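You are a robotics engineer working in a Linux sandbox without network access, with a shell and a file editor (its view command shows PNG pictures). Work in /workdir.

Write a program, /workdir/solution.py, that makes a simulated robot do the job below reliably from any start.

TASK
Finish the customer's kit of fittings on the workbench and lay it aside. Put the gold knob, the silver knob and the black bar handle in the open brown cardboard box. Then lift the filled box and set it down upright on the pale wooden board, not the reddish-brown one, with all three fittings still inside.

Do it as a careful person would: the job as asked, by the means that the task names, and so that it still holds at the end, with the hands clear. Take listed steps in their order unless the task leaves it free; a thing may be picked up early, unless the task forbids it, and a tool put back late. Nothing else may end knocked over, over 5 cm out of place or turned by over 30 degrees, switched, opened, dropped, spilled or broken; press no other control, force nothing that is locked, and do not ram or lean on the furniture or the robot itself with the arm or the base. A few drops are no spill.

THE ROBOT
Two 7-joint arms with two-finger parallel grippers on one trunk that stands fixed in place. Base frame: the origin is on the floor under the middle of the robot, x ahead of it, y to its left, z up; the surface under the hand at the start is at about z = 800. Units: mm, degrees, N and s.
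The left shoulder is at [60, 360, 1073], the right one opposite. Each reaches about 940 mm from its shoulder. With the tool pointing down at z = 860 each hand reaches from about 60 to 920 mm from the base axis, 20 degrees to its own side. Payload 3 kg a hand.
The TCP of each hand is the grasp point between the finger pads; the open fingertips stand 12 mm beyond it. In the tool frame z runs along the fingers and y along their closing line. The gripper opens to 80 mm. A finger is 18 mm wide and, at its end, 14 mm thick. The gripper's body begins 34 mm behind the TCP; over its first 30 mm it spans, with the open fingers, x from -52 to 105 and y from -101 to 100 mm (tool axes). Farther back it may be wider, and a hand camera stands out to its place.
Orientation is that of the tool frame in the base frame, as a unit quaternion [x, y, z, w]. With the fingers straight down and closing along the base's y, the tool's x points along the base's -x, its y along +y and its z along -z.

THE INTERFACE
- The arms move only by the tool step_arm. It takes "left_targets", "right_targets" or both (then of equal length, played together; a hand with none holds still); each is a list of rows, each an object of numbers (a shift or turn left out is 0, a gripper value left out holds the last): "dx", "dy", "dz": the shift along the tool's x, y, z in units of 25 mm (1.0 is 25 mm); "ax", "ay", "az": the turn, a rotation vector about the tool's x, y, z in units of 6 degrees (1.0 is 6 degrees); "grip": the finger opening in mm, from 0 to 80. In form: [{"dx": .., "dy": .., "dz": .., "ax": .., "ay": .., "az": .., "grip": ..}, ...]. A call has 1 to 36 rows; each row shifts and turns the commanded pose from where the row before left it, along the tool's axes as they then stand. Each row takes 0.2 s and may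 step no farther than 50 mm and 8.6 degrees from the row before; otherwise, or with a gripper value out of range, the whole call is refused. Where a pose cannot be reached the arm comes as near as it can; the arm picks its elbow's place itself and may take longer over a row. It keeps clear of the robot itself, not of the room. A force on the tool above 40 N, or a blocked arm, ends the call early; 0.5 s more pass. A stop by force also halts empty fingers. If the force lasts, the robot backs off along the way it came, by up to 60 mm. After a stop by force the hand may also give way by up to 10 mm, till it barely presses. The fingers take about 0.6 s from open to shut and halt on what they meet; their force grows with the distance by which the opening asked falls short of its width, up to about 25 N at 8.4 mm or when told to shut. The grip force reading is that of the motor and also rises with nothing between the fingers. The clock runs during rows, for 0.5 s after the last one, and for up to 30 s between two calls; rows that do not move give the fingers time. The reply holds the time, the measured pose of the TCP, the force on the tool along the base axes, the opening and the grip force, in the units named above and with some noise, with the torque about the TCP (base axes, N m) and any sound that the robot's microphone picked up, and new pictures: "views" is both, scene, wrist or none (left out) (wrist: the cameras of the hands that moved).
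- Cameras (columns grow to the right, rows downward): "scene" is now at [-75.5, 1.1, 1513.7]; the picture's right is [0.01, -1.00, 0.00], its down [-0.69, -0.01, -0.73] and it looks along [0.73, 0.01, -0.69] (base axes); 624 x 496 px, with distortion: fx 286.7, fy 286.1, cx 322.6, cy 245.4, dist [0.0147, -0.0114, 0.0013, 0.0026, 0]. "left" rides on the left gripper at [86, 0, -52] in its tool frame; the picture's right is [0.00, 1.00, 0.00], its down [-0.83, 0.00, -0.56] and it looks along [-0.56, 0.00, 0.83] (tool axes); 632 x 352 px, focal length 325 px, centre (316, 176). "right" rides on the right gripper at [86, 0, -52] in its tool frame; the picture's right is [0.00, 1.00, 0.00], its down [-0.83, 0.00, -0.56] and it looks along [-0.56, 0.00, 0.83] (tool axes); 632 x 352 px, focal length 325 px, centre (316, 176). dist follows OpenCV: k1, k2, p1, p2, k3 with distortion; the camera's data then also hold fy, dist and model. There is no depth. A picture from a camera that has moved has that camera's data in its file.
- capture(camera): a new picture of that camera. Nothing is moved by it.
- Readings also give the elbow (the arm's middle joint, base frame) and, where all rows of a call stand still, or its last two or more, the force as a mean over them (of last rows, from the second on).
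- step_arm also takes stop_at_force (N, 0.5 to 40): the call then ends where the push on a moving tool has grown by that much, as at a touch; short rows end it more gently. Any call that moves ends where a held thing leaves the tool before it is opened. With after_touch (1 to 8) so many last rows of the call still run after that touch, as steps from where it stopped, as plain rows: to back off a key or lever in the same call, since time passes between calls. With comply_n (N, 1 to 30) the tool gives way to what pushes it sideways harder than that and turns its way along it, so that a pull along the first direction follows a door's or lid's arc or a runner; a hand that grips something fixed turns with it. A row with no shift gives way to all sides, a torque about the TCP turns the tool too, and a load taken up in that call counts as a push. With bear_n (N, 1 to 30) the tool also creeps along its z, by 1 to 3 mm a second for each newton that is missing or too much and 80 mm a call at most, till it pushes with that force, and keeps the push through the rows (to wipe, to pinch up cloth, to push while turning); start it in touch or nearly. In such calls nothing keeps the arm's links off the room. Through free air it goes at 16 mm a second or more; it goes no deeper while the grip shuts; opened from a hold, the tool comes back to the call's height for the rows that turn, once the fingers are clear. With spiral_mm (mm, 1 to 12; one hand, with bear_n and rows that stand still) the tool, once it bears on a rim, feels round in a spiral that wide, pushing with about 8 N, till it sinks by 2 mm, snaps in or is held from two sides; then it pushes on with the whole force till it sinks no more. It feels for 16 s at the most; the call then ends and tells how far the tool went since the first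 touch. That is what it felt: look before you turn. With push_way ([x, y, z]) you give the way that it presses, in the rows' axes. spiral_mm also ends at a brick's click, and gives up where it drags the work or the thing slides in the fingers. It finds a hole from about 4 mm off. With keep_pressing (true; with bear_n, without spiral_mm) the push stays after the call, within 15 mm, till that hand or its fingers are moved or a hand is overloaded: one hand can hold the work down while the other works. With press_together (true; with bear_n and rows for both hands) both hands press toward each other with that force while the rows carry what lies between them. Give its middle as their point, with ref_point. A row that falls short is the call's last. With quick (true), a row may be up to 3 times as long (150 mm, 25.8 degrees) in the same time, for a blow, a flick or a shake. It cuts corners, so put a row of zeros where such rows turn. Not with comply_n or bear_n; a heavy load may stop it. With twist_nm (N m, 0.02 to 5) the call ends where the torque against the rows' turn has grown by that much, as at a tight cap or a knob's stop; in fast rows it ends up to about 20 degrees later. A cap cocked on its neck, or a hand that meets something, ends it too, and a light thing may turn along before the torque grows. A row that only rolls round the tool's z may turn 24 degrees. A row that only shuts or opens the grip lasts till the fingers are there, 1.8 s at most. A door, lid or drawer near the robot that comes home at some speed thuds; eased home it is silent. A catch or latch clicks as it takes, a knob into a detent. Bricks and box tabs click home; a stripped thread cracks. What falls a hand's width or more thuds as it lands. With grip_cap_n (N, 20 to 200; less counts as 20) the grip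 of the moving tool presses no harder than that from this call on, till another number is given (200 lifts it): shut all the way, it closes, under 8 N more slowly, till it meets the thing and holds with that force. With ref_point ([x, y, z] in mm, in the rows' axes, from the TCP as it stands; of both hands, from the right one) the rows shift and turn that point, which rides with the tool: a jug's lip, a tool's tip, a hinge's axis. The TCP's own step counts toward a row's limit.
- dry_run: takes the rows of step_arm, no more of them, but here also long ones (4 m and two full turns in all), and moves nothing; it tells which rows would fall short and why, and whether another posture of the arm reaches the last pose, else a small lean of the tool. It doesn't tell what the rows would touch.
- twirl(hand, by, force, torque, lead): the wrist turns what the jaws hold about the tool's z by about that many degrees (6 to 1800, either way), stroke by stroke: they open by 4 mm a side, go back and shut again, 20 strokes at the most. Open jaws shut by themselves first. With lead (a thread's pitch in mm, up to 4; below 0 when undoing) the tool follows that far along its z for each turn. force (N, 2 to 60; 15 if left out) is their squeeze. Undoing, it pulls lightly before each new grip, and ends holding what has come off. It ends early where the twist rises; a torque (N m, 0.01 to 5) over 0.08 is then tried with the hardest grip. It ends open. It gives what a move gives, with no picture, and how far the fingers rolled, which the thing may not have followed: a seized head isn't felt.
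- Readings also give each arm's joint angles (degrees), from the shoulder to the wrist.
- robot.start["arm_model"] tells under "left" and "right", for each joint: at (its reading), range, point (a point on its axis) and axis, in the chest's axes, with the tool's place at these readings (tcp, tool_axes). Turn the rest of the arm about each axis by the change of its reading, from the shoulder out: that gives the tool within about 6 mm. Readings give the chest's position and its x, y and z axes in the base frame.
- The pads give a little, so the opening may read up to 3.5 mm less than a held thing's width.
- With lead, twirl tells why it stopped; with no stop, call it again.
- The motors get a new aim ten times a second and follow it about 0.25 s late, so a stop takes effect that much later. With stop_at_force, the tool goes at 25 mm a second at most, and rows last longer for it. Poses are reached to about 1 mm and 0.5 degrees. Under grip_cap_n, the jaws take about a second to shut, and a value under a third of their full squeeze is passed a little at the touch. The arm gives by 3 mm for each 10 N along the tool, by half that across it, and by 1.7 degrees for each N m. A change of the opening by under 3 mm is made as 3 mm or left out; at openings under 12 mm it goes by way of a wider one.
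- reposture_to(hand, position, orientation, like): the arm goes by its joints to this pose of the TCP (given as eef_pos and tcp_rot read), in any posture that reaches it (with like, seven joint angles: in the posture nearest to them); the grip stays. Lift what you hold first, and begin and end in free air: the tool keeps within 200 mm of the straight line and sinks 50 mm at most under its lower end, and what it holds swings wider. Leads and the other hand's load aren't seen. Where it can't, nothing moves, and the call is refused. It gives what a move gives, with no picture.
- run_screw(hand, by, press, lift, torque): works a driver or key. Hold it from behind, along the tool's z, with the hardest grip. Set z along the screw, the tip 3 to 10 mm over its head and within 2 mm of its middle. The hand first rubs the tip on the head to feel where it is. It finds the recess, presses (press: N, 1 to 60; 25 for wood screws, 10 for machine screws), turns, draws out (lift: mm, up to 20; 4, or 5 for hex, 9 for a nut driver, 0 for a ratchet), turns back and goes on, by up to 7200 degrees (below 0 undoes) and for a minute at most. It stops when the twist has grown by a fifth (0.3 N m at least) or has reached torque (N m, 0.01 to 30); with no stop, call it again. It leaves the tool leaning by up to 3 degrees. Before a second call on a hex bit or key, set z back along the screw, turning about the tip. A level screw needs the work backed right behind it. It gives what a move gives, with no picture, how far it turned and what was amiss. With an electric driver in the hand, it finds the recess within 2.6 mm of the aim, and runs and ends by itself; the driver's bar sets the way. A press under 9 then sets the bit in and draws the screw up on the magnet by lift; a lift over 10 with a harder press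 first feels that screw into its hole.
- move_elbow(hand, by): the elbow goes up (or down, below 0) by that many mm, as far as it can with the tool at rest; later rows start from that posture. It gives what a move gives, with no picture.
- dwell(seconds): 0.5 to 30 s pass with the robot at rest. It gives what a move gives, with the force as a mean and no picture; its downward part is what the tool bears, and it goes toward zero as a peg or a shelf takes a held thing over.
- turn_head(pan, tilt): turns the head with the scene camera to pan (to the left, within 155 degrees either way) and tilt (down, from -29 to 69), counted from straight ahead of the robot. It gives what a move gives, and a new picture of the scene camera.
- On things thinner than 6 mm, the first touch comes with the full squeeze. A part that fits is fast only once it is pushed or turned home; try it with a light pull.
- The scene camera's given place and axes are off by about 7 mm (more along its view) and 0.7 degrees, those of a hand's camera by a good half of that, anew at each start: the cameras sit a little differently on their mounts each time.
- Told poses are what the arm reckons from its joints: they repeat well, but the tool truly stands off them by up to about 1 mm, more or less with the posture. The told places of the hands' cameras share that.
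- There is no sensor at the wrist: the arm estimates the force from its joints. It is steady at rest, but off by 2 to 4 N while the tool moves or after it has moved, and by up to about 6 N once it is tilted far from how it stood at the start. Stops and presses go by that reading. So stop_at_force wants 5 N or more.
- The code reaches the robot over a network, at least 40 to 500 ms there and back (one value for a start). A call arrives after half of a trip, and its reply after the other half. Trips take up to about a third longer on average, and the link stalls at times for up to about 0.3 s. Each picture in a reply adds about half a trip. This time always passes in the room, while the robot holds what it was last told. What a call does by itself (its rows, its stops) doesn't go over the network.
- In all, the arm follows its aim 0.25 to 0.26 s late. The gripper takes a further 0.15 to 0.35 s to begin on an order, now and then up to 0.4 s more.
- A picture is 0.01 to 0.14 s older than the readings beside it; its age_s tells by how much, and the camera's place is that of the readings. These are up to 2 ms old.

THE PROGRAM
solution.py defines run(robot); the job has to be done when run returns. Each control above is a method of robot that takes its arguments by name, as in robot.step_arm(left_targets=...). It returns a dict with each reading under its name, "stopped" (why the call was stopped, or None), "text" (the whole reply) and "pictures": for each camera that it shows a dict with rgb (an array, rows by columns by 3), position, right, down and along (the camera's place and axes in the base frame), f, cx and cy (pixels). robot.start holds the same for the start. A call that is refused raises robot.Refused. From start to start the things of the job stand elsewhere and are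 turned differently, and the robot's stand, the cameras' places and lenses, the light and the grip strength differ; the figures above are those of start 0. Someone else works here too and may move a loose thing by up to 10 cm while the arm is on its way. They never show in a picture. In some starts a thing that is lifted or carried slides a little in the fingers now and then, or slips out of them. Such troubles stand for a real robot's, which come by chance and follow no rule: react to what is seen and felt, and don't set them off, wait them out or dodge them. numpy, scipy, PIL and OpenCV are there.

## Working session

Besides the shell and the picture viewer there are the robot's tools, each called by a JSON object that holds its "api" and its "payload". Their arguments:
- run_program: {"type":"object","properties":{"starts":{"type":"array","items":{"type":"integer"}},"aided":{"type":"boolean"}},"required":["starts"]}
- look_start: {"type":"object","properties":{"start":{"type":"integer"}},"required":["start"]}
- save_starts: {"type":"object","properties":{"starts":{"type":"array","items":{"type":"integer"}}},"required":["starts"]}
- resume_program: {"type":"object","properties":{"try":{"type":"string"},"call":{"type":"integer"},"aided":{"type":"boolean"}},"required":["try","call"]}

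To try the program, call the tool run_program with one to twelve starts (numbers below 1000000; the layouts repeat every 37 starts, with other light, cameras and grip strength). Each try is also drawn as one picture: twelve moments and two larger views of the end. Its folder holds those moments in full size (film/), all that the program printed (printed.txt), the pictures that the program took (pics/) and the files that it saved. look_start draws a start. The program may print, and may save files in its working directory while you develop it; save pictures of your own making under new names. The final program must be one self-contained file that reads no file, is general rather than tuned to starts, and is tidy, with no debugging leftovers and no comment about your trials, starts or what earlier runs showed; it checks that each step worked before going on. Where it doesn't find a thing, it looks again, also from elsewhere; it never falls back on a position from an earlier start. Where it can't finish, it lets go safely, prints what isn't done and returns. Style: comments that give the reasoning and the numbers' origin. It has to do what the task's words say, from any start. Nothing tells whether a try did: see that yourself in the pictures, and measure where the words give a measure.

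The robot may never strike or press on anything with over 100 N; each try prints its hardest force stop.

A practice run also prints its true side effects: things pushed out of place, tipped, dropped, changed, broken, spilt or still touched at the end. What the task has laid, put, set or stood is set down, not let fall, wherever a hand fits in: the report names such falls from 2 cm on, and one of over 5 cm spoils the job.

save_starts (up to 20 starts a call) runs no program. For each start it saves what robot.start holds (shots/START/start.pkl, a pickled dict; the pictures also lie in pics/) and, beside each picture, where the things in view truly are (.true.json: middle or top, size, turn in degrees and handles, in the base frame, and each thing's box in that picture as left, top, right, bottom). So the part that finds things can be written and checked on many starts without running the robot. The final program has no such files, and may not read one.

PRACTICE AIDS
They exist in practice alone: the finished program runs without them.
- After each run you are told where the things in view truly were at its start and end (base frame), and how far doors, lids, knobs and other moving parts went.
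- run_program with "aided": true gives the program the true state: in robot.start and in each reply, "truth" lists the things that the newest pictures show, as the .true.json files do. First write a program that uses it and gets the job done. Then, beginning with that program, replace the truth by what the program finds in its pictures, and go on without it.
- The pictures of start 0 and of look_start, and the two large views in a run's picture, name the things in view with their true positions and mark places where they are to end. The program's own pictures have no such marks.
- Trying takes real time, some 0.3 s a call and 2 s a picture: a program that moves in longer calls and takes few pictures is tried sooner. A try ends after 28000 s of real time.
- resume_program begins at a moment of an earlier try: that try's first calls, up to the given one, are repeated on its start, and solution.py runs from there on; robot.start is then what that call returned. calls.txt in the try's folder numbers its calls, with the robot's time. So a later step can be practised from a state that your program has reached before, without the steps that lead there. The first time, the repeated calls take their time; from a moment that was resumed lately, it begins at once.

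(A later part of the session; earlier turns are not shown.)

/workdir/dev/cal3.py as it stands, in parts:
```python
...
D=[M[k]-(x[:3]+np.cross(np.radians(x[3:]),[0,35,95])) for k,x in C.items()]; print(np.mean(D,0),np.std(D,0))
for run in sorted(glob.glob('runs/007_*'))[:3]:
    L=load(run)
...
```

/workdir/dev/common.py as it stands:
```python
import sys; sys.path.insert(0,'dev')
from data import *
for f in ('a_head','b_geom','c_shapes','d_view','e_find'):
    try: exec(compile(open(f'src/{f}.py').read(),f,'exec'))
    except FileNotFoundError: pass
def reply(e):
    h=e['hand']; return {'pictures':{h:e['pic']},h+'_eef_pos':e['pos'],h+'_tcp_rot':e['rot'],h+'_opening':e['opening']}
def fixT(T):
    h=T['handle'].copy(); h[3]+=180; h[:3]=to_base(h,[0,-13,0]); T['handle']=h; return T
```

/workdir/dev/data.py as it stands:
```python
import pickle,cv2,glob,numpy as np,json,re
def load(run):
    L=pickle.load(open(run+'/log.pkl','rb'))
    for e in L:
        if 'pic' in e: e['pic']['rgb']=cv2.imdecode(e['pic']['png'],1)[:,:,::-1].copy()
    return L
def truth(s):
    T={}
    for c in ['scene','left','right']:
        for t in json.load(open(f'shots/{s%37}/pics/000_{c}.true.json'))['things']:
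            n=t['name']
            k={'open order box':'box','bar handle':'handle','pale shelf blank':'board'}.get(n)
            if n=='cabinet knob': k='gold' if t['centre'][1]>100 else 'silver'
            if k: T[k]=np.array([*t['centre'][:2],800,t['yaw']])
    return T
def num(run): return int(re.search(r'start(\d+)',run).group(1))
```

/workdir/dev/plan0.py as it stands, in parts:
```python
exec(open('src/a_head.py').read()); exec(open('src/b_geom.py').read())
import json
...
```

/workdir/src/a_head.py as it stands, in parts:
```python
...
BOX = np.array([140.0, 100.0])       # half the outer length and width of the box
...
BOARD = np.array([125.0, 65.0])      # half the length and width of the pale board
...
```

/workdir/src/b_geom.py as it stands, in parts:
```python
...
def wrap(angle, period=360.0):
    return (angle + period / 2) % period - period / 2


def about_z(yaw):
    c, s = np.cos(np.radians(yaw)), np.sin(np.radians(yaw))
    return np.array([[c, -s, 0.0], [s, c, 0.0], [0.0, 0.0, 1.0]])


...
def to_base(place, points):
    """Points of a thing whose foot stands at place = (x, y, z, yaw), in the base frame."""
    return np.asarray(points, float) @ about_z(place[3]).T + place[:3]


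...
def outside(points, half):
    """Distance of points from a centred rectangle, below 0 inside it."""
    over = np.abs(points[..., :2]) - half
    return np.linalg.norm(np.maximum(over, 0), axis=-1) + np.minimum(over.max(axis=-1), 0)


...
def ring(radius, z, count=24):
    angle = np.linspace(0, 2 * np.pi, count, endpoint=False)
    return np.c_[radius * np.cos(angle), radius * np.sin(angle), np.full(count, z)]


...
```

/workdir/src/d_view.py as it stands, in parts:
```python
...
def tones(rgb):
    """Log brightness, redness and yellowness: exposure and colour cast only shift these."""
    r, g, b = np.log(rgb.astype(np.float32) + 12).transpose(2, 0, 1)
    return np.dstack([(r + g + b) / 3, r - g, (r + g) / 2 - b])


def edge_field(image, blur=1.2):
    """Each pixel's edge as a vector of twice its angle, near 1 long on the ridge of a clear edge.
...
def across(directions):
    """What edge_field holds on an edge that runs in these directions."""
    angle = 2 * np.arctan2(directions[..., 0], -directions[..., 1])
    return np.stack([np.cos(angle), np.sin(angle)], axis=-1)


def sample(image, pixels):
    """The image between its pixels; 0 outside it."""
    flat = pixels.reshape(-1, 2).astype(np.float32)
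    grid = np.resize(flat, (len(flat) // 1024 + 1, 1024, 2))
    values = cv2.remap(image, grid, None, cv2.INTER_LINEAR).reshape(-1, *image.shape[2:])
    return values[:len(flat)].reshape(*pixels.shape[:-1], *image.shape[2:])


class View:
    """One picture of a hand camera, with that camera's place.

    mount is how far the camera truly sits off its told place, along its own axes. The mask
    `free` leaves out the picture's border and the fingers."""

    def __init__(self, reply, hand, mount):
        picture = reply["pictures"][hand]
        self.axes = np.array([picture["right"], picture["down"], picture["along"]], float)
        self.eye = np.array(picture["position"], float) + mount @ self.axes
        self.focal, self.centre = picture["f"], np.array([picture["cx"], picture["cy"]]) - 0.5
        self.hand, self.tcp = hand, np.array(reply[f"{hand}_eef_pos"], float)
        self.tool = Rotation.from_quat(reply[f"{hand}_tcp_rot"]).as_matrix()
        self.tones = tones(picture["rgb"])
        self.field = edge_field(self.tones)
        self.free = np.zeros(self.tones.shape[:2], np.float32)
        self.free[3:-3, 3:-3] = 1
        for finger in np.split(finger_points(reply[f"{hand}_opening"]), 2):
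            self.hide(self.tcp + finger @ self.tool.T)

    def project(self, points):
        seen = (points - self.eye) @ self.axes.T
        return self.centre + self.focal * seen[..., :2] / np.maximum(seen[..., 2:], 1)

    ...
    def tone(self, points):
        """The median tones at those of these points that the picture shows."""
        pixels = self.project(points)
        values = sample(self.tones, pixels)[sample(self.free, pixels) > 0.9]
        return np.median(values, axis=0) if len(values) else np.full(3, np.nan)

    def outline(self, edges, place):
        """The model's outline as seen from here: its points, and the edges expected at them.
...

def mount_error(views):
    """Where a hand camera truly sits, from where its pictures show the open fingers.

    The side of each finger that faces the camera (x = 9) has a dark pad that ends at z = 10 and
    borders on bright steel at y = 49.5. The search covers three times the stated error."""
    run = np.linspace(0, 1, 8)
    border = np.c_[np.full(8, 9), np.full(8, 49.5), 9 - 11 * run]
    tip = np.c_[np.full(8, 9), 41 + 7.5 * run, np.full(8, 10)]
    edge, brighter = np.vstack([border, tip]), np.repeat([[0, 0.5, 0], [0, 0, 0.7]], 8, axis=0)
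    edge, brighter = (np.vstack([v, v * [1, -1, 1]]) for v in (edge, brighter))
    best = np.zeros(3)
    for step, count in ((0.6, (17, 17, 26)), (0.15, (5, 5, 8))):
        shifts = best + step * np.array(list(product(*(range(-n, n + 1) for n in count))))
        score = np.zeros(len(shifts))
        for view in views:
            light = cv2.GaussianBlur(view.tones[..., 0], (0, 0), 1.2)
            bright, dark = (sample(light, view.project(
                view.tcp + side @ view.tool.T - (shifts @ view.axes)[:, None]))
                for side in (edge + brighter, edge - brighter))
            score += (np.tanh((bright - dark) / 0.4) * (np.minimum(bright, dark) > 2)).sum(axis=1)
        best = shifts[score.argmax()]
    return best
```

```bash
cd /workdir; python3 - <<'E'
import re
s=open('src/d_view.py').read()
s=s.replace('''    mount is how far the camera truly sits off its told place, along its own axes. The mask
    `free` leaves out the picture's border and the fingers."""''','''    mount is the camera's place in the tool frame. The mask `free` leaves out the picture's
    border and the fingers."""''')
s=s.replace('''        self.eye = np.array(picture["position"], float) + mount @ self.axes
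''','')
s=s.replace('''        self.tones = tones(picture["rgb"])
''','''        self.eye = self.tcp + self.tool @ mount
        self.tones = tones(picture["rgb"])
''')
s=s.replace('def mount_error(views):','def true_mount(views):').replace('''        best = shifts[score.argmax()]
    return best''','''        best = shifts[score.argmax()]
    return CAMERA_MOUNT + best @ views[0].axes @ views[0].tool''')
open('src/d_view.py','w').write(s)
s=open('src/a_head.py').read()
s+='''CAMERA_MOUNT = np.array([86.0, 0.0, -52.0])           # in the tool frame, as told
CAMERA_SIGHT = np.array([-0.56, 0.0, 0.83])
# Where things of the job can stand: the part of the bench that the hands reach.
AREA_LOW, AREA_HIGH = np.array([380.0, -720.0]), np.array([1100.0, 720.0])
'''
open('src/a_head.py','w').write(s)
E
cat > src/e_find.py <<'E'


# ---------------------------------------------------------------------------- finding things

def plan_view(view, z, low, high, cell):
    """The picture's edges and its mask on the level z, from above; columns run along x."""
    x, y = np.meshgrid(np.arange(low[0], high[0], cell), np.arange(low[1], high[1], cell))
    pixels = view.project(np.dstack([x, y, np.full_like(x, z)]))
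    nearest = view.grain(np.array([*view.eye[:2], z]))
    image = cv2.GaussianBlur(view.tones, (0, 0), max(0.4 * cell / nearest, 0.3))
    free = cv2.erode(np.float32(sample(view.free, pixels) > 0.9), np.ones((5, 5), np.uint8))
    return edge_field(sample(image, pixels), 1.0) * free[..., None], free


def guesses(view, edges, level, height, yaws, count):
    """The places where the model's level edges at this height best match the picture."""
    flat = (np.abs(edges.tangent[:, 2]) < 0.1) & (np.abs(edges.point[:, 2] - height) < 2)
    cell = 2.0
    radius = int(np.linalg.norm(edges.point[flat, :2], axis=1).max() / cell) + 2
    field, free = plan_view(view, level + height, AREA_LOW, AREA_HIGH, cell)
    column, row, width, depth = cv2.boundingRect(np.uint8(free))
    if min(width, depth) == 0:
        return []
    field = np.pad(field[row:row + depth, column:column + width], [(radius,) * 2] * 2 + [(0, 0)])
    scores = []
    for yaw in yaws:
        template = np.zeros((2 * radius + 1, 2 * radius + 1, 2), np.float32)
        at = np.int32(np.round(edges.point[flat] @ about_z(yaw).T / cell)) + radius
        np.add.at(template, (at[:, 1], at[:, 0]),
                  across(edges.tangent[flat] @ about_z(yaw).T) * edges.length[flat, None])
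        scores.append(cv2.matchTemplate(field, template, cv2.TM_CCORR))
    best, turn = np.max(scores, axis=0), np.argmax(scores, axis=0)
    peaks = np.argwhere((best == ndimage.maximum_filter(best, 5)) & (best > 0))
    peaks = peaks[np.argsort(-best[tuple(peaks.T)])[:count]]
    return [np.array([*(AREA_LOW + cell * np.array([column + j, row + i])), level,
                      yaws[turn[i, j]]]) for i, j in peaks]


def fit(views, edges, place, turns=True):
    """Slide and turn the model, in ever finer steps, onto the edges in the pictures.

    Gives the place, how well the shown outline matches (0 to about 1) and how much of it
    is shown, summed over the pictures."""
    place = np.array(place, float)
    radius = np.linalg.norm(edges.point[:, :2], axis=1).max()
    grain = min(view.grain(place) for view in views)
    shifts = np.array(list(product(range(-3, 4), range(-3, 4), [0])))
    for step in np.array([1.8, 1.0, 0.35]) * grain:
        yaws = np.degrees(step / radius) * 1.5 * (np.arange(-2, 3) if turns else np.zeros(1))
        score, shown = np.zeros((len(yaws), len(shifts))), 1e-6
        for view in views:
            points, expected = view.outline(edges, place)
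            shown += np.linalg.norm(expected, axis=1).sum()
            for i, yaw in enumerate(yaws):
                moved = to_base(place + [0, 0, 0, yaw], points) + step * shifts[:, None]
                score[i] += (sample(view.field, view.project(moved)) * expected).sum(axis=(1, 2))
        i, j = np.unravel_index(score.argmax(), score.shape)
        place += [*(step * shifts[j]), yaws[i]]
    return place, score.max() / shown, shown
E
cat > dev/det.py <<'E'
from common import *
import time,collections
K={'box':(BOX_EDGES,80,np.arange(0,180,2.),4,180),'board':(BOARD_EDGES,12,np.arange(0,180,2.),4,180),'handle':(HANDLE_EDGES,12,np.arange(0,360,3.),6,360),'knob':(KNOB_EDGES,6,[0.],14,1)}
g=lambda hx,hy,z:np.array([(x,y,z) for x in np.linspace(-hx,hx,9) for y in np.linspace(-hy,hy,5)])
IN={'box':g(120,80,80),'board':g(110,50,12),'handle':g(70,2,12),'knob':np.vstack([ring(12,7),ring(5,26,12)])}
OUT={'box':np.array([p for p in g(200,160,0) if outside(p,BOX)>30]),'board':np.array([p for p in g(145,85,0) if outside(p,BOARD)>10]),'handle':np.vstack([g(50,2,0)+[0,20,0],g(70,2,0)-[0,20,0]]),'knob':ring(30,0)}
R=[]
for run in sorted(glob.glob('runs/007_*')):
    L=load(run); T=fixT(truth(num(run))); M={};B={}
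    for e in L:
        h=e['hand']
        if h not in M: M[h]=true_mount([View(reply(e),h,CAMERA_MOUNT)])
        v=View(reply(e),h,M[h])
        if h not in B: B[h]=v.tone(g(200,350,800)+[750,250 if h=='left' else -300,0])
        for k,(E,hh,yaws,n,per) in K.items():
            if e['tag']!='survey' and k!={'gold':'knob','silver':'knob'}.get(e['tag'],e['tag']) and k!='box': continue
            t=time.time()
            for rank,p in enumerate(guesses(v,E,800,hh,yaws,n)):
                p,q,sh=fit([v],E,p,k!='knob')
                name=k if k!='knob' else min(('gold','silver'),key=lambda n:np.linalg.norm(T[n][:2]-p[:2]))
                d=np.linalg.norm(p[:2]-T[name][:2]); dy=abs(wrap(p[3]-T[name][3],per))
                ti=v.tone(to_base(p,IN[k])); to=v.tone(to_base(p,OUT[k]))
                R.append(dict(s=num(run),tag=e['tag'],h=h,k=k,name=name,rank=rank,p=p,q=q,sh=sh,d=d,dy=dy,loc=ti-to,abs=ti-B[h]))
            R[-1]['t']=time.time()-t
pickle.dump(R,open('dev/det.pkl','wb'))
E
time python3 dev/det.py; cat > dev/det2.py <<'E'
import pickle,numpy as np,collections
np.set_printoptions(precision=2,suppress=True,linewidth=200)
R=pickle.load(open('dev/det.pkl','rb'))
for name in ('box','board','handle','gold','silver'):
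    for survey in (True,False):
        G=collections.defaultdict(list)
        for r in R:
            if r['name']==name and (r['tag']=='survey')==survey: G[r['s'],r['h'],r['tag']].append(r)
        good=[max([r for r in g if r['d']<8 and r['dy']<5],key=lambda r:r['q']) for g in G.values() if any(r['d']<8 and r['dy']<5 for r in g)]
        A=np.array([[r['d'],r['dy'],r['q'],r['sh'],r['rank'],*r['loc'],*r['abs']] for r in good])
        print(name,'survey' if survey else 'close',len(good),'of',len(G),'  d dy q shown rank loc abs'); print('   min',np.nanmin(A,0),'\n   med',np.nanmedian(A,0),'\n   max',np.nanmax(A,0))
        bad=sorted([r for g in G.values() for r in g if r['d']>=8 or r['dy']>=5],key=lambda r:-r['q']*r['sh']/(r['sh']+.3))
        for r in bad[:3]: print('      bad',r['s'],r['tag'],r['h'],r['p'].round(),np.array([r['d'],r['dy'],r['q'],r['sh']]),r['loc'],r['abs'])
print({k:round(np.mean([r['t'] for r in R if 't' in r and r['k']==k]),2) for k in('box','board','handle','knob')})
E
python3 dev/det2.py
```

```text
box survey 17 of 24   d dy q shown rank loc abs
   min [ 0.9   0.26  0.59  0.67  0.   -0.3   0.12  0.11 -0.34  0.12  0.11] 
   med [ 4.7   0.32  0.64  0.91  0.   -0.07  0.13  0.14 -0.14  0.13  0.14] 
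   max [7.34 1.36 0.7  1.   3.   0.23 0.14 0.16 0.   0.13 0.16]
      bad 59 survey left [710.  50. 800.   0.] [10.07  0.4   0.67  0.88] [0.04 0.13 0.16] [-0.    0.12  0.15]
      bad 59 survey left [692.  50. 800.   0.] [20.95  0.    0.66  0.89] [0.12 0.13 0.16] [0.01 0.12 0.16]
      bad 59 survey left [692.  49. 800.   0.] [20.36  0.31  0.66  0.89] [0.12 0.13 0.16] [0.02 0.12 0.15]
box close 24 of 72   d dy q shown rank loc abs
   min [ 0.08  0.    0.59  0.56  0.   -0.31  0.12  0.11 -0.47  0.12  0.08] 
   med [ 1.64  0.34  0.78  0.87  0.   -0.21  0.13  0.14 -0.23  0.13  0.13] 
   max [3.24 0.8  0.85 0.94 0.   0.09 0.14 0.18 0.02 0.14 0.17]
      bad 53 box right [591. -24. 800.  90.] [24.    0.43  0.71  0.7 ] [-0.13  0.16  0.15] [-0.38  0.12  0.1 ]
      bad 46 box right [618. -59. 800. 104.] [23.27  0.57  0.71  0.67] [-0.27  0.13  0.15] [-0.33  0.12  0.14]
      bad 38 box right [570.  41. 800. 178.] [40.58  0.44  0.65  0.86] [0.01 0.12 0.13] [-0.27  0.12  0.12]
board survey 11 of 24   d dy q shown rank loc abs
   min [0.39 0.   0.77 0.68 0.   0.17 0.02 0.05 0.14 0.03 0.05] 
   med [3.29 0.35 0.89 1.   0.   0.2  0.03 0.07 0.22 0.03 0.06] 
   max [5.17 0.62 0.93 1.   1.   0.24 0.04 0.07 0.31 0.04 0.07]
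      bad 50 survey right [ 884. -466.  800.    4.] [10.42  0.58  1.05  0.59] [0.24 0.04 0.06] [0.28 0.03 0.06]
      bad 50 survey right [ 884. -466.  800.    4.] [10.35  0.58  1.04  0.6 ] [0.24 0.04 0.06] [0.28 0.03 0.06]
      bad 71 survey left [647. -57. 800. 180.] [341.38  53.7    0.73   1.  ] [0.46 0.02 0.11] [0.04 0.13 0.16]
board close 12 of 12   d dy q shown rank loc abs
   min [0.56 0.   0.78 1.   0.   0.17 0.03 0.05 0.11 0.03 0.05] 
   med [2.17 0.38 0.9  1.   0.   0.21 0.04 0.06 0.24 0.03 0.06] 
   max [2.86 0.54 0.99 1.   0.   0.27 0.04 0.07 0.44 0.04 0.07]
      bad 50 board right [ 868. -461.  800.    5.] [9.15 0.5  0.72 1.  ] [0.25 0.03 0.06] [0.23 0.03 0.05]
      bad 47 board right [ 642. -364.  800.  165.] [21.93  0.45  0.62  1.  ] [0.21 0.04 0.06] [0.18 0.03 0.06]
      bad 53 board right [ 806. -339.  800.  168.] [13.7   0.47  0.61  1.  ] [0.22 0.04 0.07] [0.11 0.04 0.07]
handle survey 11 of 24   d dy q shown rank loc abs
   min [ 1.57  0.    0.56  0.86  0.   -0.36 -0.06 -0.18 -0.49 -0.07 -0.19] 
   med [ 3.09  0.07  0.62  1.    0.   -0.19 -0.05 -0.15 -0.17 -0.06 -0.15] 
   max [ 6.04  0.59  0.68  1.    4.   -0.09 -0.04 -0.12 -0.06 -0.04 -0.14]
      bad 59 survey left [523. 101. 800.  90.] [228.46  90.     0.68   1.  ] [-0.16  0.15  0.1 ] [-0.59  0.11 -0.01]
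      bad 59 survey left [523. 101. 800.  90.] [228.15  90.     0.68   1.  ] [-0.16  0.15  0.1 ] [-0.59  0.12 -0.01]
      bad 48 survey left [526.  93. 800.  90.] [272.28 151.     0.67   1.  ] [-0.14  0.15  0.09] [-0.58  0.1  -0.03]
handle close 12 of 12   d dy q shown rank loc abs
   min [ 0.88  0.    0.49  1.    0.   -0.35 -0.09 -0.23 -0.74 -0.11 -0.26] 
   med [ 1.6   0.19  0.67  1.    0.   -0.22 -0.06 -0.17 -0.53 -0.07 -0.21] 
   max [ 2.    0.53  0.79  1.    5.   -0.12 -0.04 -0.13 -0.24 -0.06 -0.17]
      bad 59 handle left [644. 291. 800.   0.] [8.98 0.   0.61 1.  ] [-0.32 -0.08 -0.21] [-0.53 -0.07 -0.21]
      bad 71 handle left [545. 132. 800. 350.] [10.05  0.03  0.58  1.  ] [-0.24 -0.08 -0.17] [-0.52 -0.08 -0.21]
      bad 58 handle left [638. 265. 800. 116.] [10.1   0.13  0.56  1.  ] [-0.37 -0.06 -0.17] [-0.53 -0.07 -0.19]
gold survey 12 of 24   d dy q shown rank loc abs
   min [1.13 0.   0.61 1.   0.   0.11 0.02 0.07 0.07 0.02 0.08] 
   med [2.53 0.   0.74 1.   0.   0.27 0.06 0.25 0.31 0.06 0.25] 
   max [5.7  0.   0.87 1.   0.   0.54 0.09 0.31 0.54 0.08 0.29]
      bad 59 survey left [998. 498. 800.   0.] [499.95   0.     0.7    0.4 ] [-0.39  0.28  0.25] [-0.35  0.29  0.26]
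      bad 46 survey left [897. 447. 800.   0.] [401.45   0.     0.38   1.  ] [-0.03  0.26  0.23] [-0.04  0.27  0.25]
      bad 40 survey left [965. 498. 800.   0.] [372.92   0.     0.38   0.92] [-0.02  0.2   0.18] [-0.07  0.2   0.17]
gold close 12 of 14   d dy q shown rank loc abs
   min [ 0.52  0.    0.59  1.    0.   -0.39  0.05  0.1  -0.69  0.05  0.08] 
   med [ 1.18  0.    0.69  1.    0.   -0.09  0.08  0.18 -0.43  0.07  0.12] 
   max [1.82 0.   0.86 1.   0.   0.54 0.11 0.34 0.3  0.09 0.31]
      bad 46 gold left [712. 323. 800.   0.] [205.72   0.     0.38   0.56] [ 0.11 -0.02 -0.02] [ 0.25 -0.01 -0.01]
      bad 46 gold left [785.  62. 800.   0.] [140.62   0.     0.36   0.49] [-0.68 -0.02 -0.13] [-0.52 -0.02 -0.13]
      bad 59 gold left [585. 126. 800.   0.] [57.61  0.    0.27  1.  ] [-0.29  0.05 -0.01] [-0.59  0.08 -0.01]
silver survey 14 of 20   d dy q shown rank loc abs
   min [ 0.53  0.    0.48  0.36  0.   -0.11 -0.07 -0.17 -0.4  -0.07 -0.17] 
   med [ 2.23  0.    0.72  1.    0.    0.42 -0.05 -0.14  0.32 -0.06 -0.15] 
   max [ 4.32  0.    0.79  1.   12.    0.54 -0.04 -0.12  0.55 -0.04 -0.13]
      bad 47 survey left [ 615. -154.  800.    0.] [8.21 0.   0.44 0.93] [-0.12 -0.05 -0.15] [-0.25 -0.05 -0.14]
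      bad 47 survey left [ 615. -155.  800.    0.] [8.58 0.   0.43 0.92] [-0.12 -0.05 -0.15] [-0.25 -0.05 -0.14]
      bad 40 survey left [470.  38. 800.   0.] [296.49   0.     0.29   1.  ] [-0.23 -0.04 -0.11] [-0.76 -0.1  -0.27]
silver close 12 of 12   d dy q shown rank loc abs
   min [ 0.14  0.    0.49  1.    0.   -0.18 -0.09 -0.19 -0.68 -0.13 -0.28] 
   med [ 0.88  0.    0.62  1.    0.   -0.03 -0.07 -0.16 -0.41 -0.07 -0.19] 
   max [ 2.    0.    0.7   1.    2.    0.32 -0.05 -0.09  0.01 -0.06 -0.16]
      bad 71 silver right [ 406. -278.  800.    0.] [188.51   0.     0.49   0.26] [-0.25 -0.04 -0.08] [-0.81 -0.12 -0.3 ]
      bad 58 silver right [439. -53. 800.   0.] [213.27   0.     0.38   0.44] [0.07 0.02 0.07] [-0.49 -0.09 -0.18]
      bad 38 silver right [444.  32. 800.   0.] [256.9   0.    0.3   0.7] [0.26 0.03 0.09] [-0.15  0.15  0.2 ]
{'box': np.float64(0.75), 'board': np.float64(1.08), 'handle': np.float64(1.3), 'knob': np.float64(0.07)}
real	2m51.655s
user	2m44.318s
sys	0m5.792s
```

```bash
cd /workdir && ls -R src dev | head -60 && cat src/a_head.py src/b_geom.py src/c_shapes.py
```

```text
dev:
cal.pkl
cal.py
cal2.py
cal3.py
common.py
data.py
det.pkl
det.py
det2.py
e1.py
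e2.py
e3.py
e4.py
e5.py
fing.py
lib0.py
list.py
m0.png
m1.png
m2.png
m3.png
m4.png
m5.png
m6.png
meas.py
mont.py
mount.pkl
plan0.py
t.png
t2.png
tile.py

src:
a_head.py
b_geom.py
c_shapes.py
d_view.py
e_find.py
"""Pack two knobs and a bar handle into the open box, then set the box on the pale board.

The things are found by fitting their edge models to the pictures of the hand cameras. Each
grasp is chosen among many so that the wide gripper clears the box both where it takes a thing
and where it sets it down. Every step is checked, by look and by feel, and is done again if
it failed. Units: mm, degrees, N. A tool pose is (x, y, z, yaw, pitch) in the base frame.
"""
from collections import namedtuple
from itertools import product

import cv2
import numpy as np
from scipy import ndimage
from scipy.spatial import Delaunay, cKDTree
from scipy.spatial.transform import Rotation

# ---------------------------------------------------------------------------- sizes

BENCH = 800.0                        # height of the bench top, as the task gives it
BOX = np.array([140.0, 100.0])       # half the outer length and width of the box
BOX_HEIGHT, WALL = 80.0, 4.5         # its floor is as thick as its walls
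BOARD = np.array([125.0, 65.0])      # half the length and width of the pale board
BOARD_HEIGHT = 12.0
KNOB_HEAD, KNOB_FOOT, KNOB_HEIGHT = 15.5, 9.0, 26.0   # radii of its two ends, and its length
BAR = np.array([80.0, 5.0, 6.0])     # half sizes of the handle's bar
POST_AT, POST_HALF, POST_END = 64.0, 4.5, 31.0        # posts: along the bar, half width, reach

SHOULDER = {"left": np.array([60.0, 360.0, 1073.0]), "right": np.array([60.0, -360.0, 1073.0])}
# From the arm model: shoulder to wrist at full stretch, the wrist's offset from the tool's
# axis, and the TCP's distance from that offset.
STRETCH, WRIST_OFFSET, WRIST_TO_TCP = 719.0, 88.0, 207.0
# The last joint turns 164 degrees either way from a tool yaw of -45 (left) or 45 (right),
# counted from the bearing of the hand as seen from its shoulder.
YAW_MIDDLE, YAW_RANGE = {"left": -45.0, "right": 45.0}, 145.0
TOOL_DOWN = np.diag([-1.0, 1.0, -1.0])
CAMERA_MOUNT = np.array([86.0, 0.0, -52.0])           # in the tool frame, as told
CAMERA_SIGHT = np.array([-0.56, 0.0, 0.83])
# Where things of the job can stand: the part of the bench that the hands reach.
AREA_LOW, AREA_HIGH = np.array([380.0, -720.0]), np.array([1100.0, 720.0])


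# ---------------------------------------------------------------------------- geometry

def wrap(angle, period=360.0):
    return (angle + period / 2) % period - period / 2


def about_z(yaw):
    c, s = np.cos(np.radians(yaw)), np.sin(np.radians(yaw))
    return np.array([[c, -s, 0.0], [s, c, 0.0], [0.0, 0.0, 1.0]])


def tool_axes(yaw, pitch):
    """Fingers down, turned about the vertical, then pitched about their closing line.

    A positive pitch raises the side that carries the camera."""
    c, s = np.cos(np.radians(pitch)), np.sin(np.radians(pitch))
    return about_z(yaw) @ TOOL_DOWN @ np.array([[c, 0.0, s], [0.0, 1.0, 0.0], [-s, 0.0, c]])


def to_base(place, points):
    """Points of a thing whose foot stands at place = (x, y, z, yaw), in the base frame."""
    return np.asarray(points, float) @ about_z(place[3]).T + place[:3]


def to_own(place, points):
    return (np.asarray(points, float) - place[:3]) @ about_z(place[3])


def outside(points, half):
    """Distance of points from a centred rectangle, below 0 inside it."""
    over = np.abs(points[..., :2]) - half
    return np.linalg.norm(np.maximum(over, 0), axis=-1) + np.minimum(over.max(axis=-1), 0)


def block(low, high, spacing=8.0):
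    """Points all over the faces of a block."""
    axes = [np.linspace(a, b, int(np.ceil((b - a) / spacing)) + 1) for a, b in zip(low, high)]
    points = np.array(list(product(*axes)))
    return points[(np.isclose(points, low) | np.isclose(points, high)).any(axis=1)]


def ring(radius, z, count=24):
    angle = np.linspace(0, 2 * np.pi, count, endpoint=False)
    return np.c_[radius * np.cos(angle), radius * np.sin(angle), np.full(count, z)]


def finger_points(opening):
    """Both fingers in the tool frame: 14 mm thick at their ends, 26 mm at their roots."""
    gap = opening / 2
    one = np.vstack([block((-9, gap, -12), (9, gap + 14, 12)),
                     block((-11, gap, -34), (11, gap + 26, -18))])
    return np.vstack([one, one * [1, -1, 1]])


# The rest of the hand in the tool frame, within the spans that the task gives: the flat body,
# the counterweight-like block behind it, the camera before it, and the wrist.
HAND_POINTS = np.vstack([block((-22, -101, -60), (22, 101, -34)),
                         block((-28, -103, -100), (28, 103, -60), 14),
                         block((-52, -17, -92), (-30, 17, -44)),
                         block((76, -14, -90), (112, 14, -49)),
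                         block((-46, -46, -150), (46, 46, -100), 20)])


def spare_reach(hand, tcp, yaw, pitch):
    """How far the arm is from full stretch with the TCP at these points."""
    along = tool_axes(yaw, pitch)[:, 2]
    span = tcp - WRIST_TO_TCP * along - SHOULDER[hand]
    axial = span @ along
    radial = np.sqrt(np.maximum((span ** 2).sum(axis=-1) - axial ** 2, 0))
    return STRETCH - np.hypot(axial, radial - WRIST_OFFSET)


def wrist_turn(hand, tcp, yaw):
    """How far this yaw takes the last joint from its middle."""
    span = np.asarray(tcp)[..., :2] - SHOULDER[hand][:2]
    return wrap(yaw - np.degrees(np.arctan2(span[..., 1], span[..., 0])) - YAW_MIDDLE[hand])


def strain(hand, tcp, yaw, pitch):
    """A cost that rises near the arm's limits and is infinite beyond them."""
    spare, turn = spare_reach(hand, tcp, yaw, pitch), np.abs(wrist_turn(hand, tcp, yaw))
    cost = (np.maximum(50 - spare, 0) / 20) ** 2 + (np.maximum(turn - 110, 0) / 20) ** 2
    return np.where((spare < 8) | (turn > YAW_RANGE), np.inf, cost)


def tightness(clearance, least, ample):
    """A cost that rises as a clearance shrinks from ample to least, and is infinite below."""
    cost = 4 * (np.maximum(ample - clearance, 0) / (ample - least)) ** 2
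    return np.where(clearance < least, np.inf, cost)


# ---------------------------------------------------------------------------- edge models

# Points along a solid's convex edges, with the edge's direction, the outward normals of the
# two faces that meet there, and the length of edge that each point stands for.
Edges = namedtuple("Edges", "point tangent normal_a normal_b length")


def loft(rings, spacing):
    """The edges of the solid that joins these counter-clockwise rings, from its foot up."""
    rings = np.array(rings, float)
    rings = np.concatenate([rings[:1] * 0 + rings[0].mean(axis=0), rings,
                            rings[-1:] * 0 + rings[-1].mean(axis=0)])
    ahead = np.roll(rings, -1, axis=1)
    normal = np.cross(ahead[1:] - rings[:-1], rings[1:] - ahead[:-1])
    normal /= np.linalg.norm(normal, axis=-1, keepdims=True)
    middle = (rings[:-1] + rings[1:] + ahead[:-1] + ahead[1:]) / 4
    rows = []
    for i, k in product(range(1, len(rings) - 1), range(rings.shape[1])):
        sides = [(ahead[i, k], (i - 1, k))]
        if i < len(rings) - 2:
            sides.append((rings[i + 1, k], (i, k - 1)))
        for end, other in sides:
            start, span = rings[i, k], end - rings[i, k]
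            if (middle[other] - start) @ normal[i, k] > 0:
                continue
            length = np.linalg.norm(span)
            count = int(np.ceil(length / spacing))
            rows += [(start + span * (j + 0.5) / count, span / length, normal[i, k],
                      normal[other], length / count) for j in range(count)]
    return Edges(*map(np.array, zip(*rows)))


def rectangle(half, z, middle=(0, 0)):
    return [(middle[0] + i * half[0], middle[1] + j * half[1], z)
            for i, j in ((1, 1), (-1, 1), (-1, -1), (1, -1))]


def laid(edges, about_x, middle):
    """The solid tipped about its x axis, resting on z = 0 with this point over the origin."""
    turn = Rotation.from_euler("x", about_x, degrees=True).as_matrix()
    point = (edges.point - middle) @ turn.T
    point[:, 2] -= point[:, 2].min()
    return Edges(point, *(v @ turn.T for v in edges[1:4]), edges.length)


BOX_EDGES = loft([rectangle(BOX, 0), rectangle(BOX, BOX_HEIGHT), rectangle(BOX - WALL, BOX_HEIGHT),
                  rectangle(BOX - WALL, WALL)], 6)
BOARD_EDGES = loft([rectangle(BOARD, 0), rectangle(BOARD, BOARD_HEIGHT)], 5)
# The handle's origin lies under the middle of its bar, and its posts point along y.
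POST = np.array([POST_HALF, (POST_END - BAR[1]) / 2])
POST_MIDDLES = [(side * POST_AT, BAR[1] + POST[1]) for side in (-1, 1)]
HANDLE_EDGES = Edges(*map(np.concatenate, zip(
    loft([rectangle(BAR, 0), rectangle(BAR, 2 * BAR[2])], 4),
    *(loft([rectangle(POST, BAR[2] - POST_HALF, m), rectangle(POST, BAR[2] + POST_HALF, m)], 2)
      for m in POST_MIDDLES))))
# A knob stands on its head; above that come its shoulder, its stem and its flared foot.
KNOB_EDGES = loft([ring(r, z) for r, z in ((13, 0), (KNOB_HEAD, 3), (KNOB_HEAD, 6), (6, 11),
                                           (6, 22), (KNOB_FOOT, KNOB_HEIGHT))], 2)
```

```bash
cd /workdir && cat src/d_view.py src/e_find.py && cat dev/common.py dev/data.py dev/lib0.py
```

```text
# ---------------------------------------------------------------------------- pictures

def tones(rgb):
    """Log brightness, redness and yellowness: exposure and colour cast only shift these."""
    r, g, b = np.log(rgb.astype(np.float32) + 12).transpose(2, 0, 1)
    return np.dstack([(r + g + b) / 3, r - g, (r + g) / 2 - b])


def edge_field(image, blur=1.2):
    """Each pixel's edge as a vector of twice its angle, near 1 long on the ridge of a clear edge.

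    Colour counts double, since shadows hardly change it. An edge is measured against its
    surroundings, so that one glaring edge can't outvote the rest of an outline."""
    smooth = cv2.GaussianBlur(image * np.float32([1, 2, 2]), (0, 0), blur)
    gx, gy = (cv2.Sobel(smooth, cv2.CV_32F, i, 1 - i, scale=1 / 8) for i in (1, 0))
    field = np.dstack([(gx * gx - gy * gy).sum(axis=2), 2 * (gx * gy).sum(axis=2)])
    strength = np.sqrt(np.linalg.norm(field, axis=2)) + 1e-6
    around = cv2.GaussianBlur(strength, (0, 0), 2.5 * blur)
    return field / (strength * (1.5 * around + 0.02))[..., None]


def across(directions):
    """What edge_field holds on an edge that runs in these directions."""
    angle = 2 * np.arctan2(directions[..., 0], -directions[..., 1])
    return np.stack([np.cos(angle), np.sin(angle)], axis=-1)


def sample(image, pixels):
    """The image between its pixels; 0 outside it."""
    flat = pixels.reshape(-1, 2).astype(np.float32)
    grid = np.resize(flat, (len(flat) // 1024 + 1, 1024, 2))
    values = cv2.remap(image, grid, None, cv2.INTER_LINEAR).reshape(-1, *image.shape[2:])
    return values[:len(flat)].reshape(*pixels.shape[:-1], *image.shape[2:])


class View:
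    """One picture of a hand camera, with that camera's place.

    mount is the camera's place in the tool frame. The mask `free` leaves out the picture's
    border and the fingers."""

    def __init__(self, reply, hand, mount):
        picture = reply["pictures"][hand]
        self.axes = np.array([picture["right"], picture["down"], picture["along"]], float)
        self.focal, self.centre = picture["f"], np.array([picture["cx"], picture["cy"]]) - 0.5
        self.hand, self.tcp = hand, np.array(reply[f"{hand}_eef_pos"], float)
        self.tool = Rotation.from_quat(reply[f"{hand}_tcp_rot"]).as_matrix()
        self.eye = self.tcp + self.tool @ mount
        self.tones = tones(picture["rgb"])
        self.field = edge_field(self.tones)
        self.free = np.zeros(self.tones.shape[:2], np.float32)
        self.free[3:-3, 3:-3] = 1
        for finger in np.split(finger_points(reply[f"{hand}_opening"]), 2):
            self.hide(self.tcp + finger @ self.tool.T)

    def project(self, points):
        seen = (points - self.eye) @ self.axes.T
        return self.centre + self.focal * seen[..., :2] / np.maximum(seen[..., 2:], 1)

    def grain(self, point):
        """The mm that a pixel spans at this point."""
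        return np.linalg.norm(point[:3] - self.eye) / self.focal

    def cover(self, points):
        """A mask of the pixels that the hull of these points covers, a little enlarged."""
        mask = np.zeros(self.free.shape, np.uint8)
        cv2.fillConvexPoly(mask, cv2.convexHull(np.int32(self.project(points))), 1)
        return cv2.dilate(mask, np.ones((7, 7), np.uint8)) > 0

    def hide(self, points):
        self.free[self.cover(points)] = 0

    def tone(self, points):
        """The median tones at those of these points that the picture shows."""
        pixels = self.project(points)
        values = sample(self.tones, pixels)[sample(self.free, pixels) > 0.9]
        return np.median(values, axis=0) if len(values) else np.full(3, np.nan)

    def outline(self, edges, place):
        """The model's outline as seen from here: its points, and the edges expected at them.

        The second is weighted by length, so that the whole outline would sum to 1."""
        sight = to_own(place, self.eye) - edges.point
        on = (sight * edges.normal_a).sum(axis=1) * (sight * edges.normal_b).sum(axis=1) < 0
        points = to_base(place, edges.point[on])
        pixels = self.project(points)
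        span = self.project(points + edges.tangent[on] @ about_z(place[3]).T) - pixels
        weight = edges.length[on] / edges.length[on].sum() * (sample(self.free, pixels) > 0.9)
        return edges.point[on][weight > 0], (across(span) * weight[:, None])[weight > 0]


def true_mount(views):
    """Where a hand camera truly sits, from where its pictures show the open fingers.

    The side of each finger that faces the camera (x = 9) has a dark pad that ends at z = 10 and
    borders on bright steel at y = 49.5. The search covers three times the stated error."""
    run = np.linspace(0, 1, 8)
    border = np.c_[np.full(8, 9), np.full(8, 49.5), 9 - 11 * run]
    tip = np.c_[np.full(8, 9), 41 + 7.5 * run, np.full(8, 10)]
    edge, brighter = np.vstack([border, tip]), np.repeat([[0, 0.5, 0], [0, 0, 0.7]], 8, axis=0)
    edge, brighter = (np.vstack([v, v * [1, -1, 1]]) for v in (edge, brighter))
    best = np.zeros(3)
    for step, count in ((0.6, (17, 17, 26)), (0.15, (5, 5, 8))):
        shifts = best + step * np.array(list(product(*(range(-n, n + 1) for n in count))))
        score = np.zeros(len(shifts))
        for view in views:
            light = cv2.GaussianBlur(view.tones[..., 0], (0, 0), 1.2)
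            bright, dark = (sample(light, view.project(
                view.tcp + side @ view.tool.T - (shifts @ view.axes)[:, None]))
                for side in (edge + brighter, edge - brighter))
            score += (np.tanh((bright - dark) / 0.4) * (np.minimum(bright, dark) > 2)).sum(axis=1)
        best = shifts[score.argmax()]
    return CAMERA_MOUNT + best @ views[0].axes @ views[0].tool


# ---------------------------------------------------------------------------- finding things

def plan_view(view, z, low, high, cell):
    """The picture's edges and its mask on the level z, from above; columns run along x."""
    x, y = np.meshgrid(np.arange(low[0], high[0], cell), np.arange(low[1], high[1], cell))
    pixels = view.project(np.dstack([x, y, np.full_like(x, z)]))
    nearest = view.grain(np.array([*view.eye[:2], z]))
    image = cv2.GaussianBlur(view.tones, (0, 0), max(0.4 * cell / nearest, 0.3))
    free = cv2.erode(np.float32(sample(view.free, pixels) > 0.9), np.ones((5, 5), np.uint8))
    return edge_field(sample(image, pixels), 1.0) * free[..., None], free


def guesses(view, edges, level, height, yaws, count):
    """The places where the model's level edges at this height best match the picture."""
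    flat = (np.abs(edges.tangent[:, 2]) < 0.1) & (np.abs(edges.point[:, 2] - height) < 2)
    cell = 2.0
    radius = int(np.linalg.norm(edges.point[flat, :2], axis=1).max() / cell) + 2
    field, free = plan_view(view, level + height, AREA_LOW, AREA_HIGH, cell)
    column, row, width, depth = cv2.boundingRect(np.uint8(free))
    if min(width, depth) == 0:
        return []
    field = np.pad(field[row:row + depth, column:column + width], [(radius,) * 2] * 2 + [(0, 0)])
    scores = []
    for yaw in yaws:
        template = np.zeros((2 * radius + 1, 2 * radius + 1, 2), np.float32)
        at = np.int32(np.round(edges.point[flat] @ about_z(yaw).T / cell)) + radius
        np.add.at(template, (at[:, 1], at[:, 0]),
                  across(edges.tangent[flat] @ about_z(yaw).T) * edges.length[flat, None])
        scores.append(cv2.matchTemplate(field, template, cv2.TM_CCORR))
    best, turn = np.max(scores, axis=0), np.argmax(scores, axis=0)
    peaks = np.argwhere((best == ndimage.maximum_filter(best, 5)) & (best > 0))
    peaks = peaks[np.argsort(-best[tuple(peaks.T)])[:count]]
    return [np.array([*(AREA_LOW + cell * np.array([column + j, row + i])), level,
                      yaws[turn[i, j]]]) for i, j in peaks]


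def fit(views, edges, place, turns=True):
    """Slide and turn the model, in ever finer steps, onto the edges in the pictures.

    Gives the place, how well the shown outline matches (0 to about 1) and how much of it
    is shown, summed over the pictures."""
    place = np.array(place, float)
    radius = np.linalg.norm(edges.point[:, :2], axis=1).max()
    grain = min(view.grain(place) for view in views)
    shifts = np.array(list(product(range(-3, 4), range(-3, 4), [0])))
    for step in np.array([1.8, 1.0, 0.35]) * grain:
        yaws = np.degrees(step / radius) * 1.5 * (np.arange(-2, 3) if turns else np.zeros(1))
        score, shown = np.zeros((len(yaws), len(shifts))), 1e-6
        for view in views:
            points, expected = view.outline(edges, place)
            shown += np.linalg.norm(expected, axis=1).sum()
            for i, yaw in enumerate(yaws):
                moved = to_base(place + [0, 0, 0, yaw], points) + step * shifts[:, None]
                score[i] += (sample(view.field, view.project(moved)) * expected).sum(axis=(1, 2))
        i, j = np.unravel_index(score.argmax(), score.shape)
        place += [*(step * shifts[j]), yaws[i]]
    return place, score.max() / shown, shown
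import sys; sys.path.insert(0,'dev')
from data import *
for f in ('a_head','b_geom','c_shapes','d_view','e_find'):
    try: exec(compile(open(f'src/{f}.py').read(),f,'exec'))
    except FileNotFoundError: pass
def reply(e):
    h=e['hand']; return {'pictures':{h:e['pic']},h+'_eef_pos':e['pos'],h+'_tcp_rot':e['rot'],h+'_opening':e['opening']}
def fixT(T):
    h=T['handle'].copy(); h[3]+=180; h[:3]=to_base(h,[0,-13,0]); T['handle']=h; return T
import pickle,cv2,glob,numpy as np,json,re
def load(run):
    L=pickle.load(open(run+'/log.pkl','rb'))
    for e in L:
        if 'pic' in e: e['pic']['rgb']=cv2.imdecode(e['pic']['png'],1)[:,:,::-1].copy()
    return L
def truth(s):
    T={}
    for c in ['scene','left','right']:
        for t in json.load(open(f'shots/{s%37}/pics/000_{c}.true.json'))['things']:
            n=t['name']
            k={'open order box':'box','bar handle':'handle','pale shelf blank':'board'}.get(n)
            if n=='cabinet knob': k='gold' if t['centre'][1]>100 else 'silver'
            if k: T[k]=np.array([*t['centre'][:2],800,t['yaw']])
    return T
def num(run): return int(re.search(r'start(\d+)',run).group(1))
import numpy as np, cv2, pickle
from scipy.spatial.transform import Rotation as Rot
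R0 = np.diag([-1.0, 1.0, -1.0])
def ori(yaw, pitch=0.0, roll=0.0):
    return Rot.from_euler('z', yaw, degrees=True).as_matrix() @ R0 @ Rot.from_euler('YX', [pitch, roll], degrees=True).as_matrix()
class Bot:
    def __init__(s, robot):
        s.r = robot; s.last = robot.start; s.n=0
    def pose(s, h):
        return np.array(s.last[h+'_eef_pos'], float), Rot.from_quat(s.last[h+'_tcp_rot']).as_matrix()
    def rows(s, h, way, step=40, turn=8):
        p, R = s.pose(h); out=[]
        for q, Q in way:
            q=np.array(q,float)
            rv = Rot.from_matrix(R.T@Q).as_rotvec()
            n = max(1,int(np.ceil(max(np.linalg.norm(q-p)/step, np.degrees(np.linalg.norm(rv))/turn))))
            d=(q-p)/n
            for i in range(n):
                t=R.T@d/25; a=np.degrees(rv)/n/6
                out.append(dict(dx=float(t[0]),dy=float(t[1]),dz=float(t[2]),ax=float(a[0]),ay=float(a[1]),az=float(a[2])))
                R=R@Rot.from_rotvec(rv/n).as_matrix()
            p=q
        return out
    def go(s, h, way, step=40, turn=8, grip=None, hold=0, **kw):
        rows=s.rows(h,way,step,turn)+[dict(dx=0.0) for _ in range(hold)]
        if grip is not None: rows[0]['grip']=grip
        for i in range(0,len(rows),36):
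            s.last=s.r.step_arm(**{h+'_targets':rows[i:i+36]},**kw)
            if s.last['stopped']: break
        s.show(h); return s.last
    def grip(s,h,g,**kw):
        s.last=s.r.step_arm(**{h+'_targets':[dict(grip=g),dict(dx=0.0),dict(dx=0.0),dict(dx=0.0)]},**kw); s.show(h)
    def show(s,h):
        L=s.last
        print('t',L['time'],h,L[h+'_eef_pos'],L[h+'_tcp_rot'],'F',L[h+'_wrist_force'],'T',L[h+'_ft_torque'],'open',L[h+'_opening'],L[h+'_finger_force'],'q',L[h+'_joint angles'],'stop',L['stopped'])
    def cap(s,c):
        r=s.r.capture(camera=c); 
        pickle.dump(dict(r),open(f'cap{s.n:02d}_{c}.pkl','wb')); s.n+=1
        return r
```

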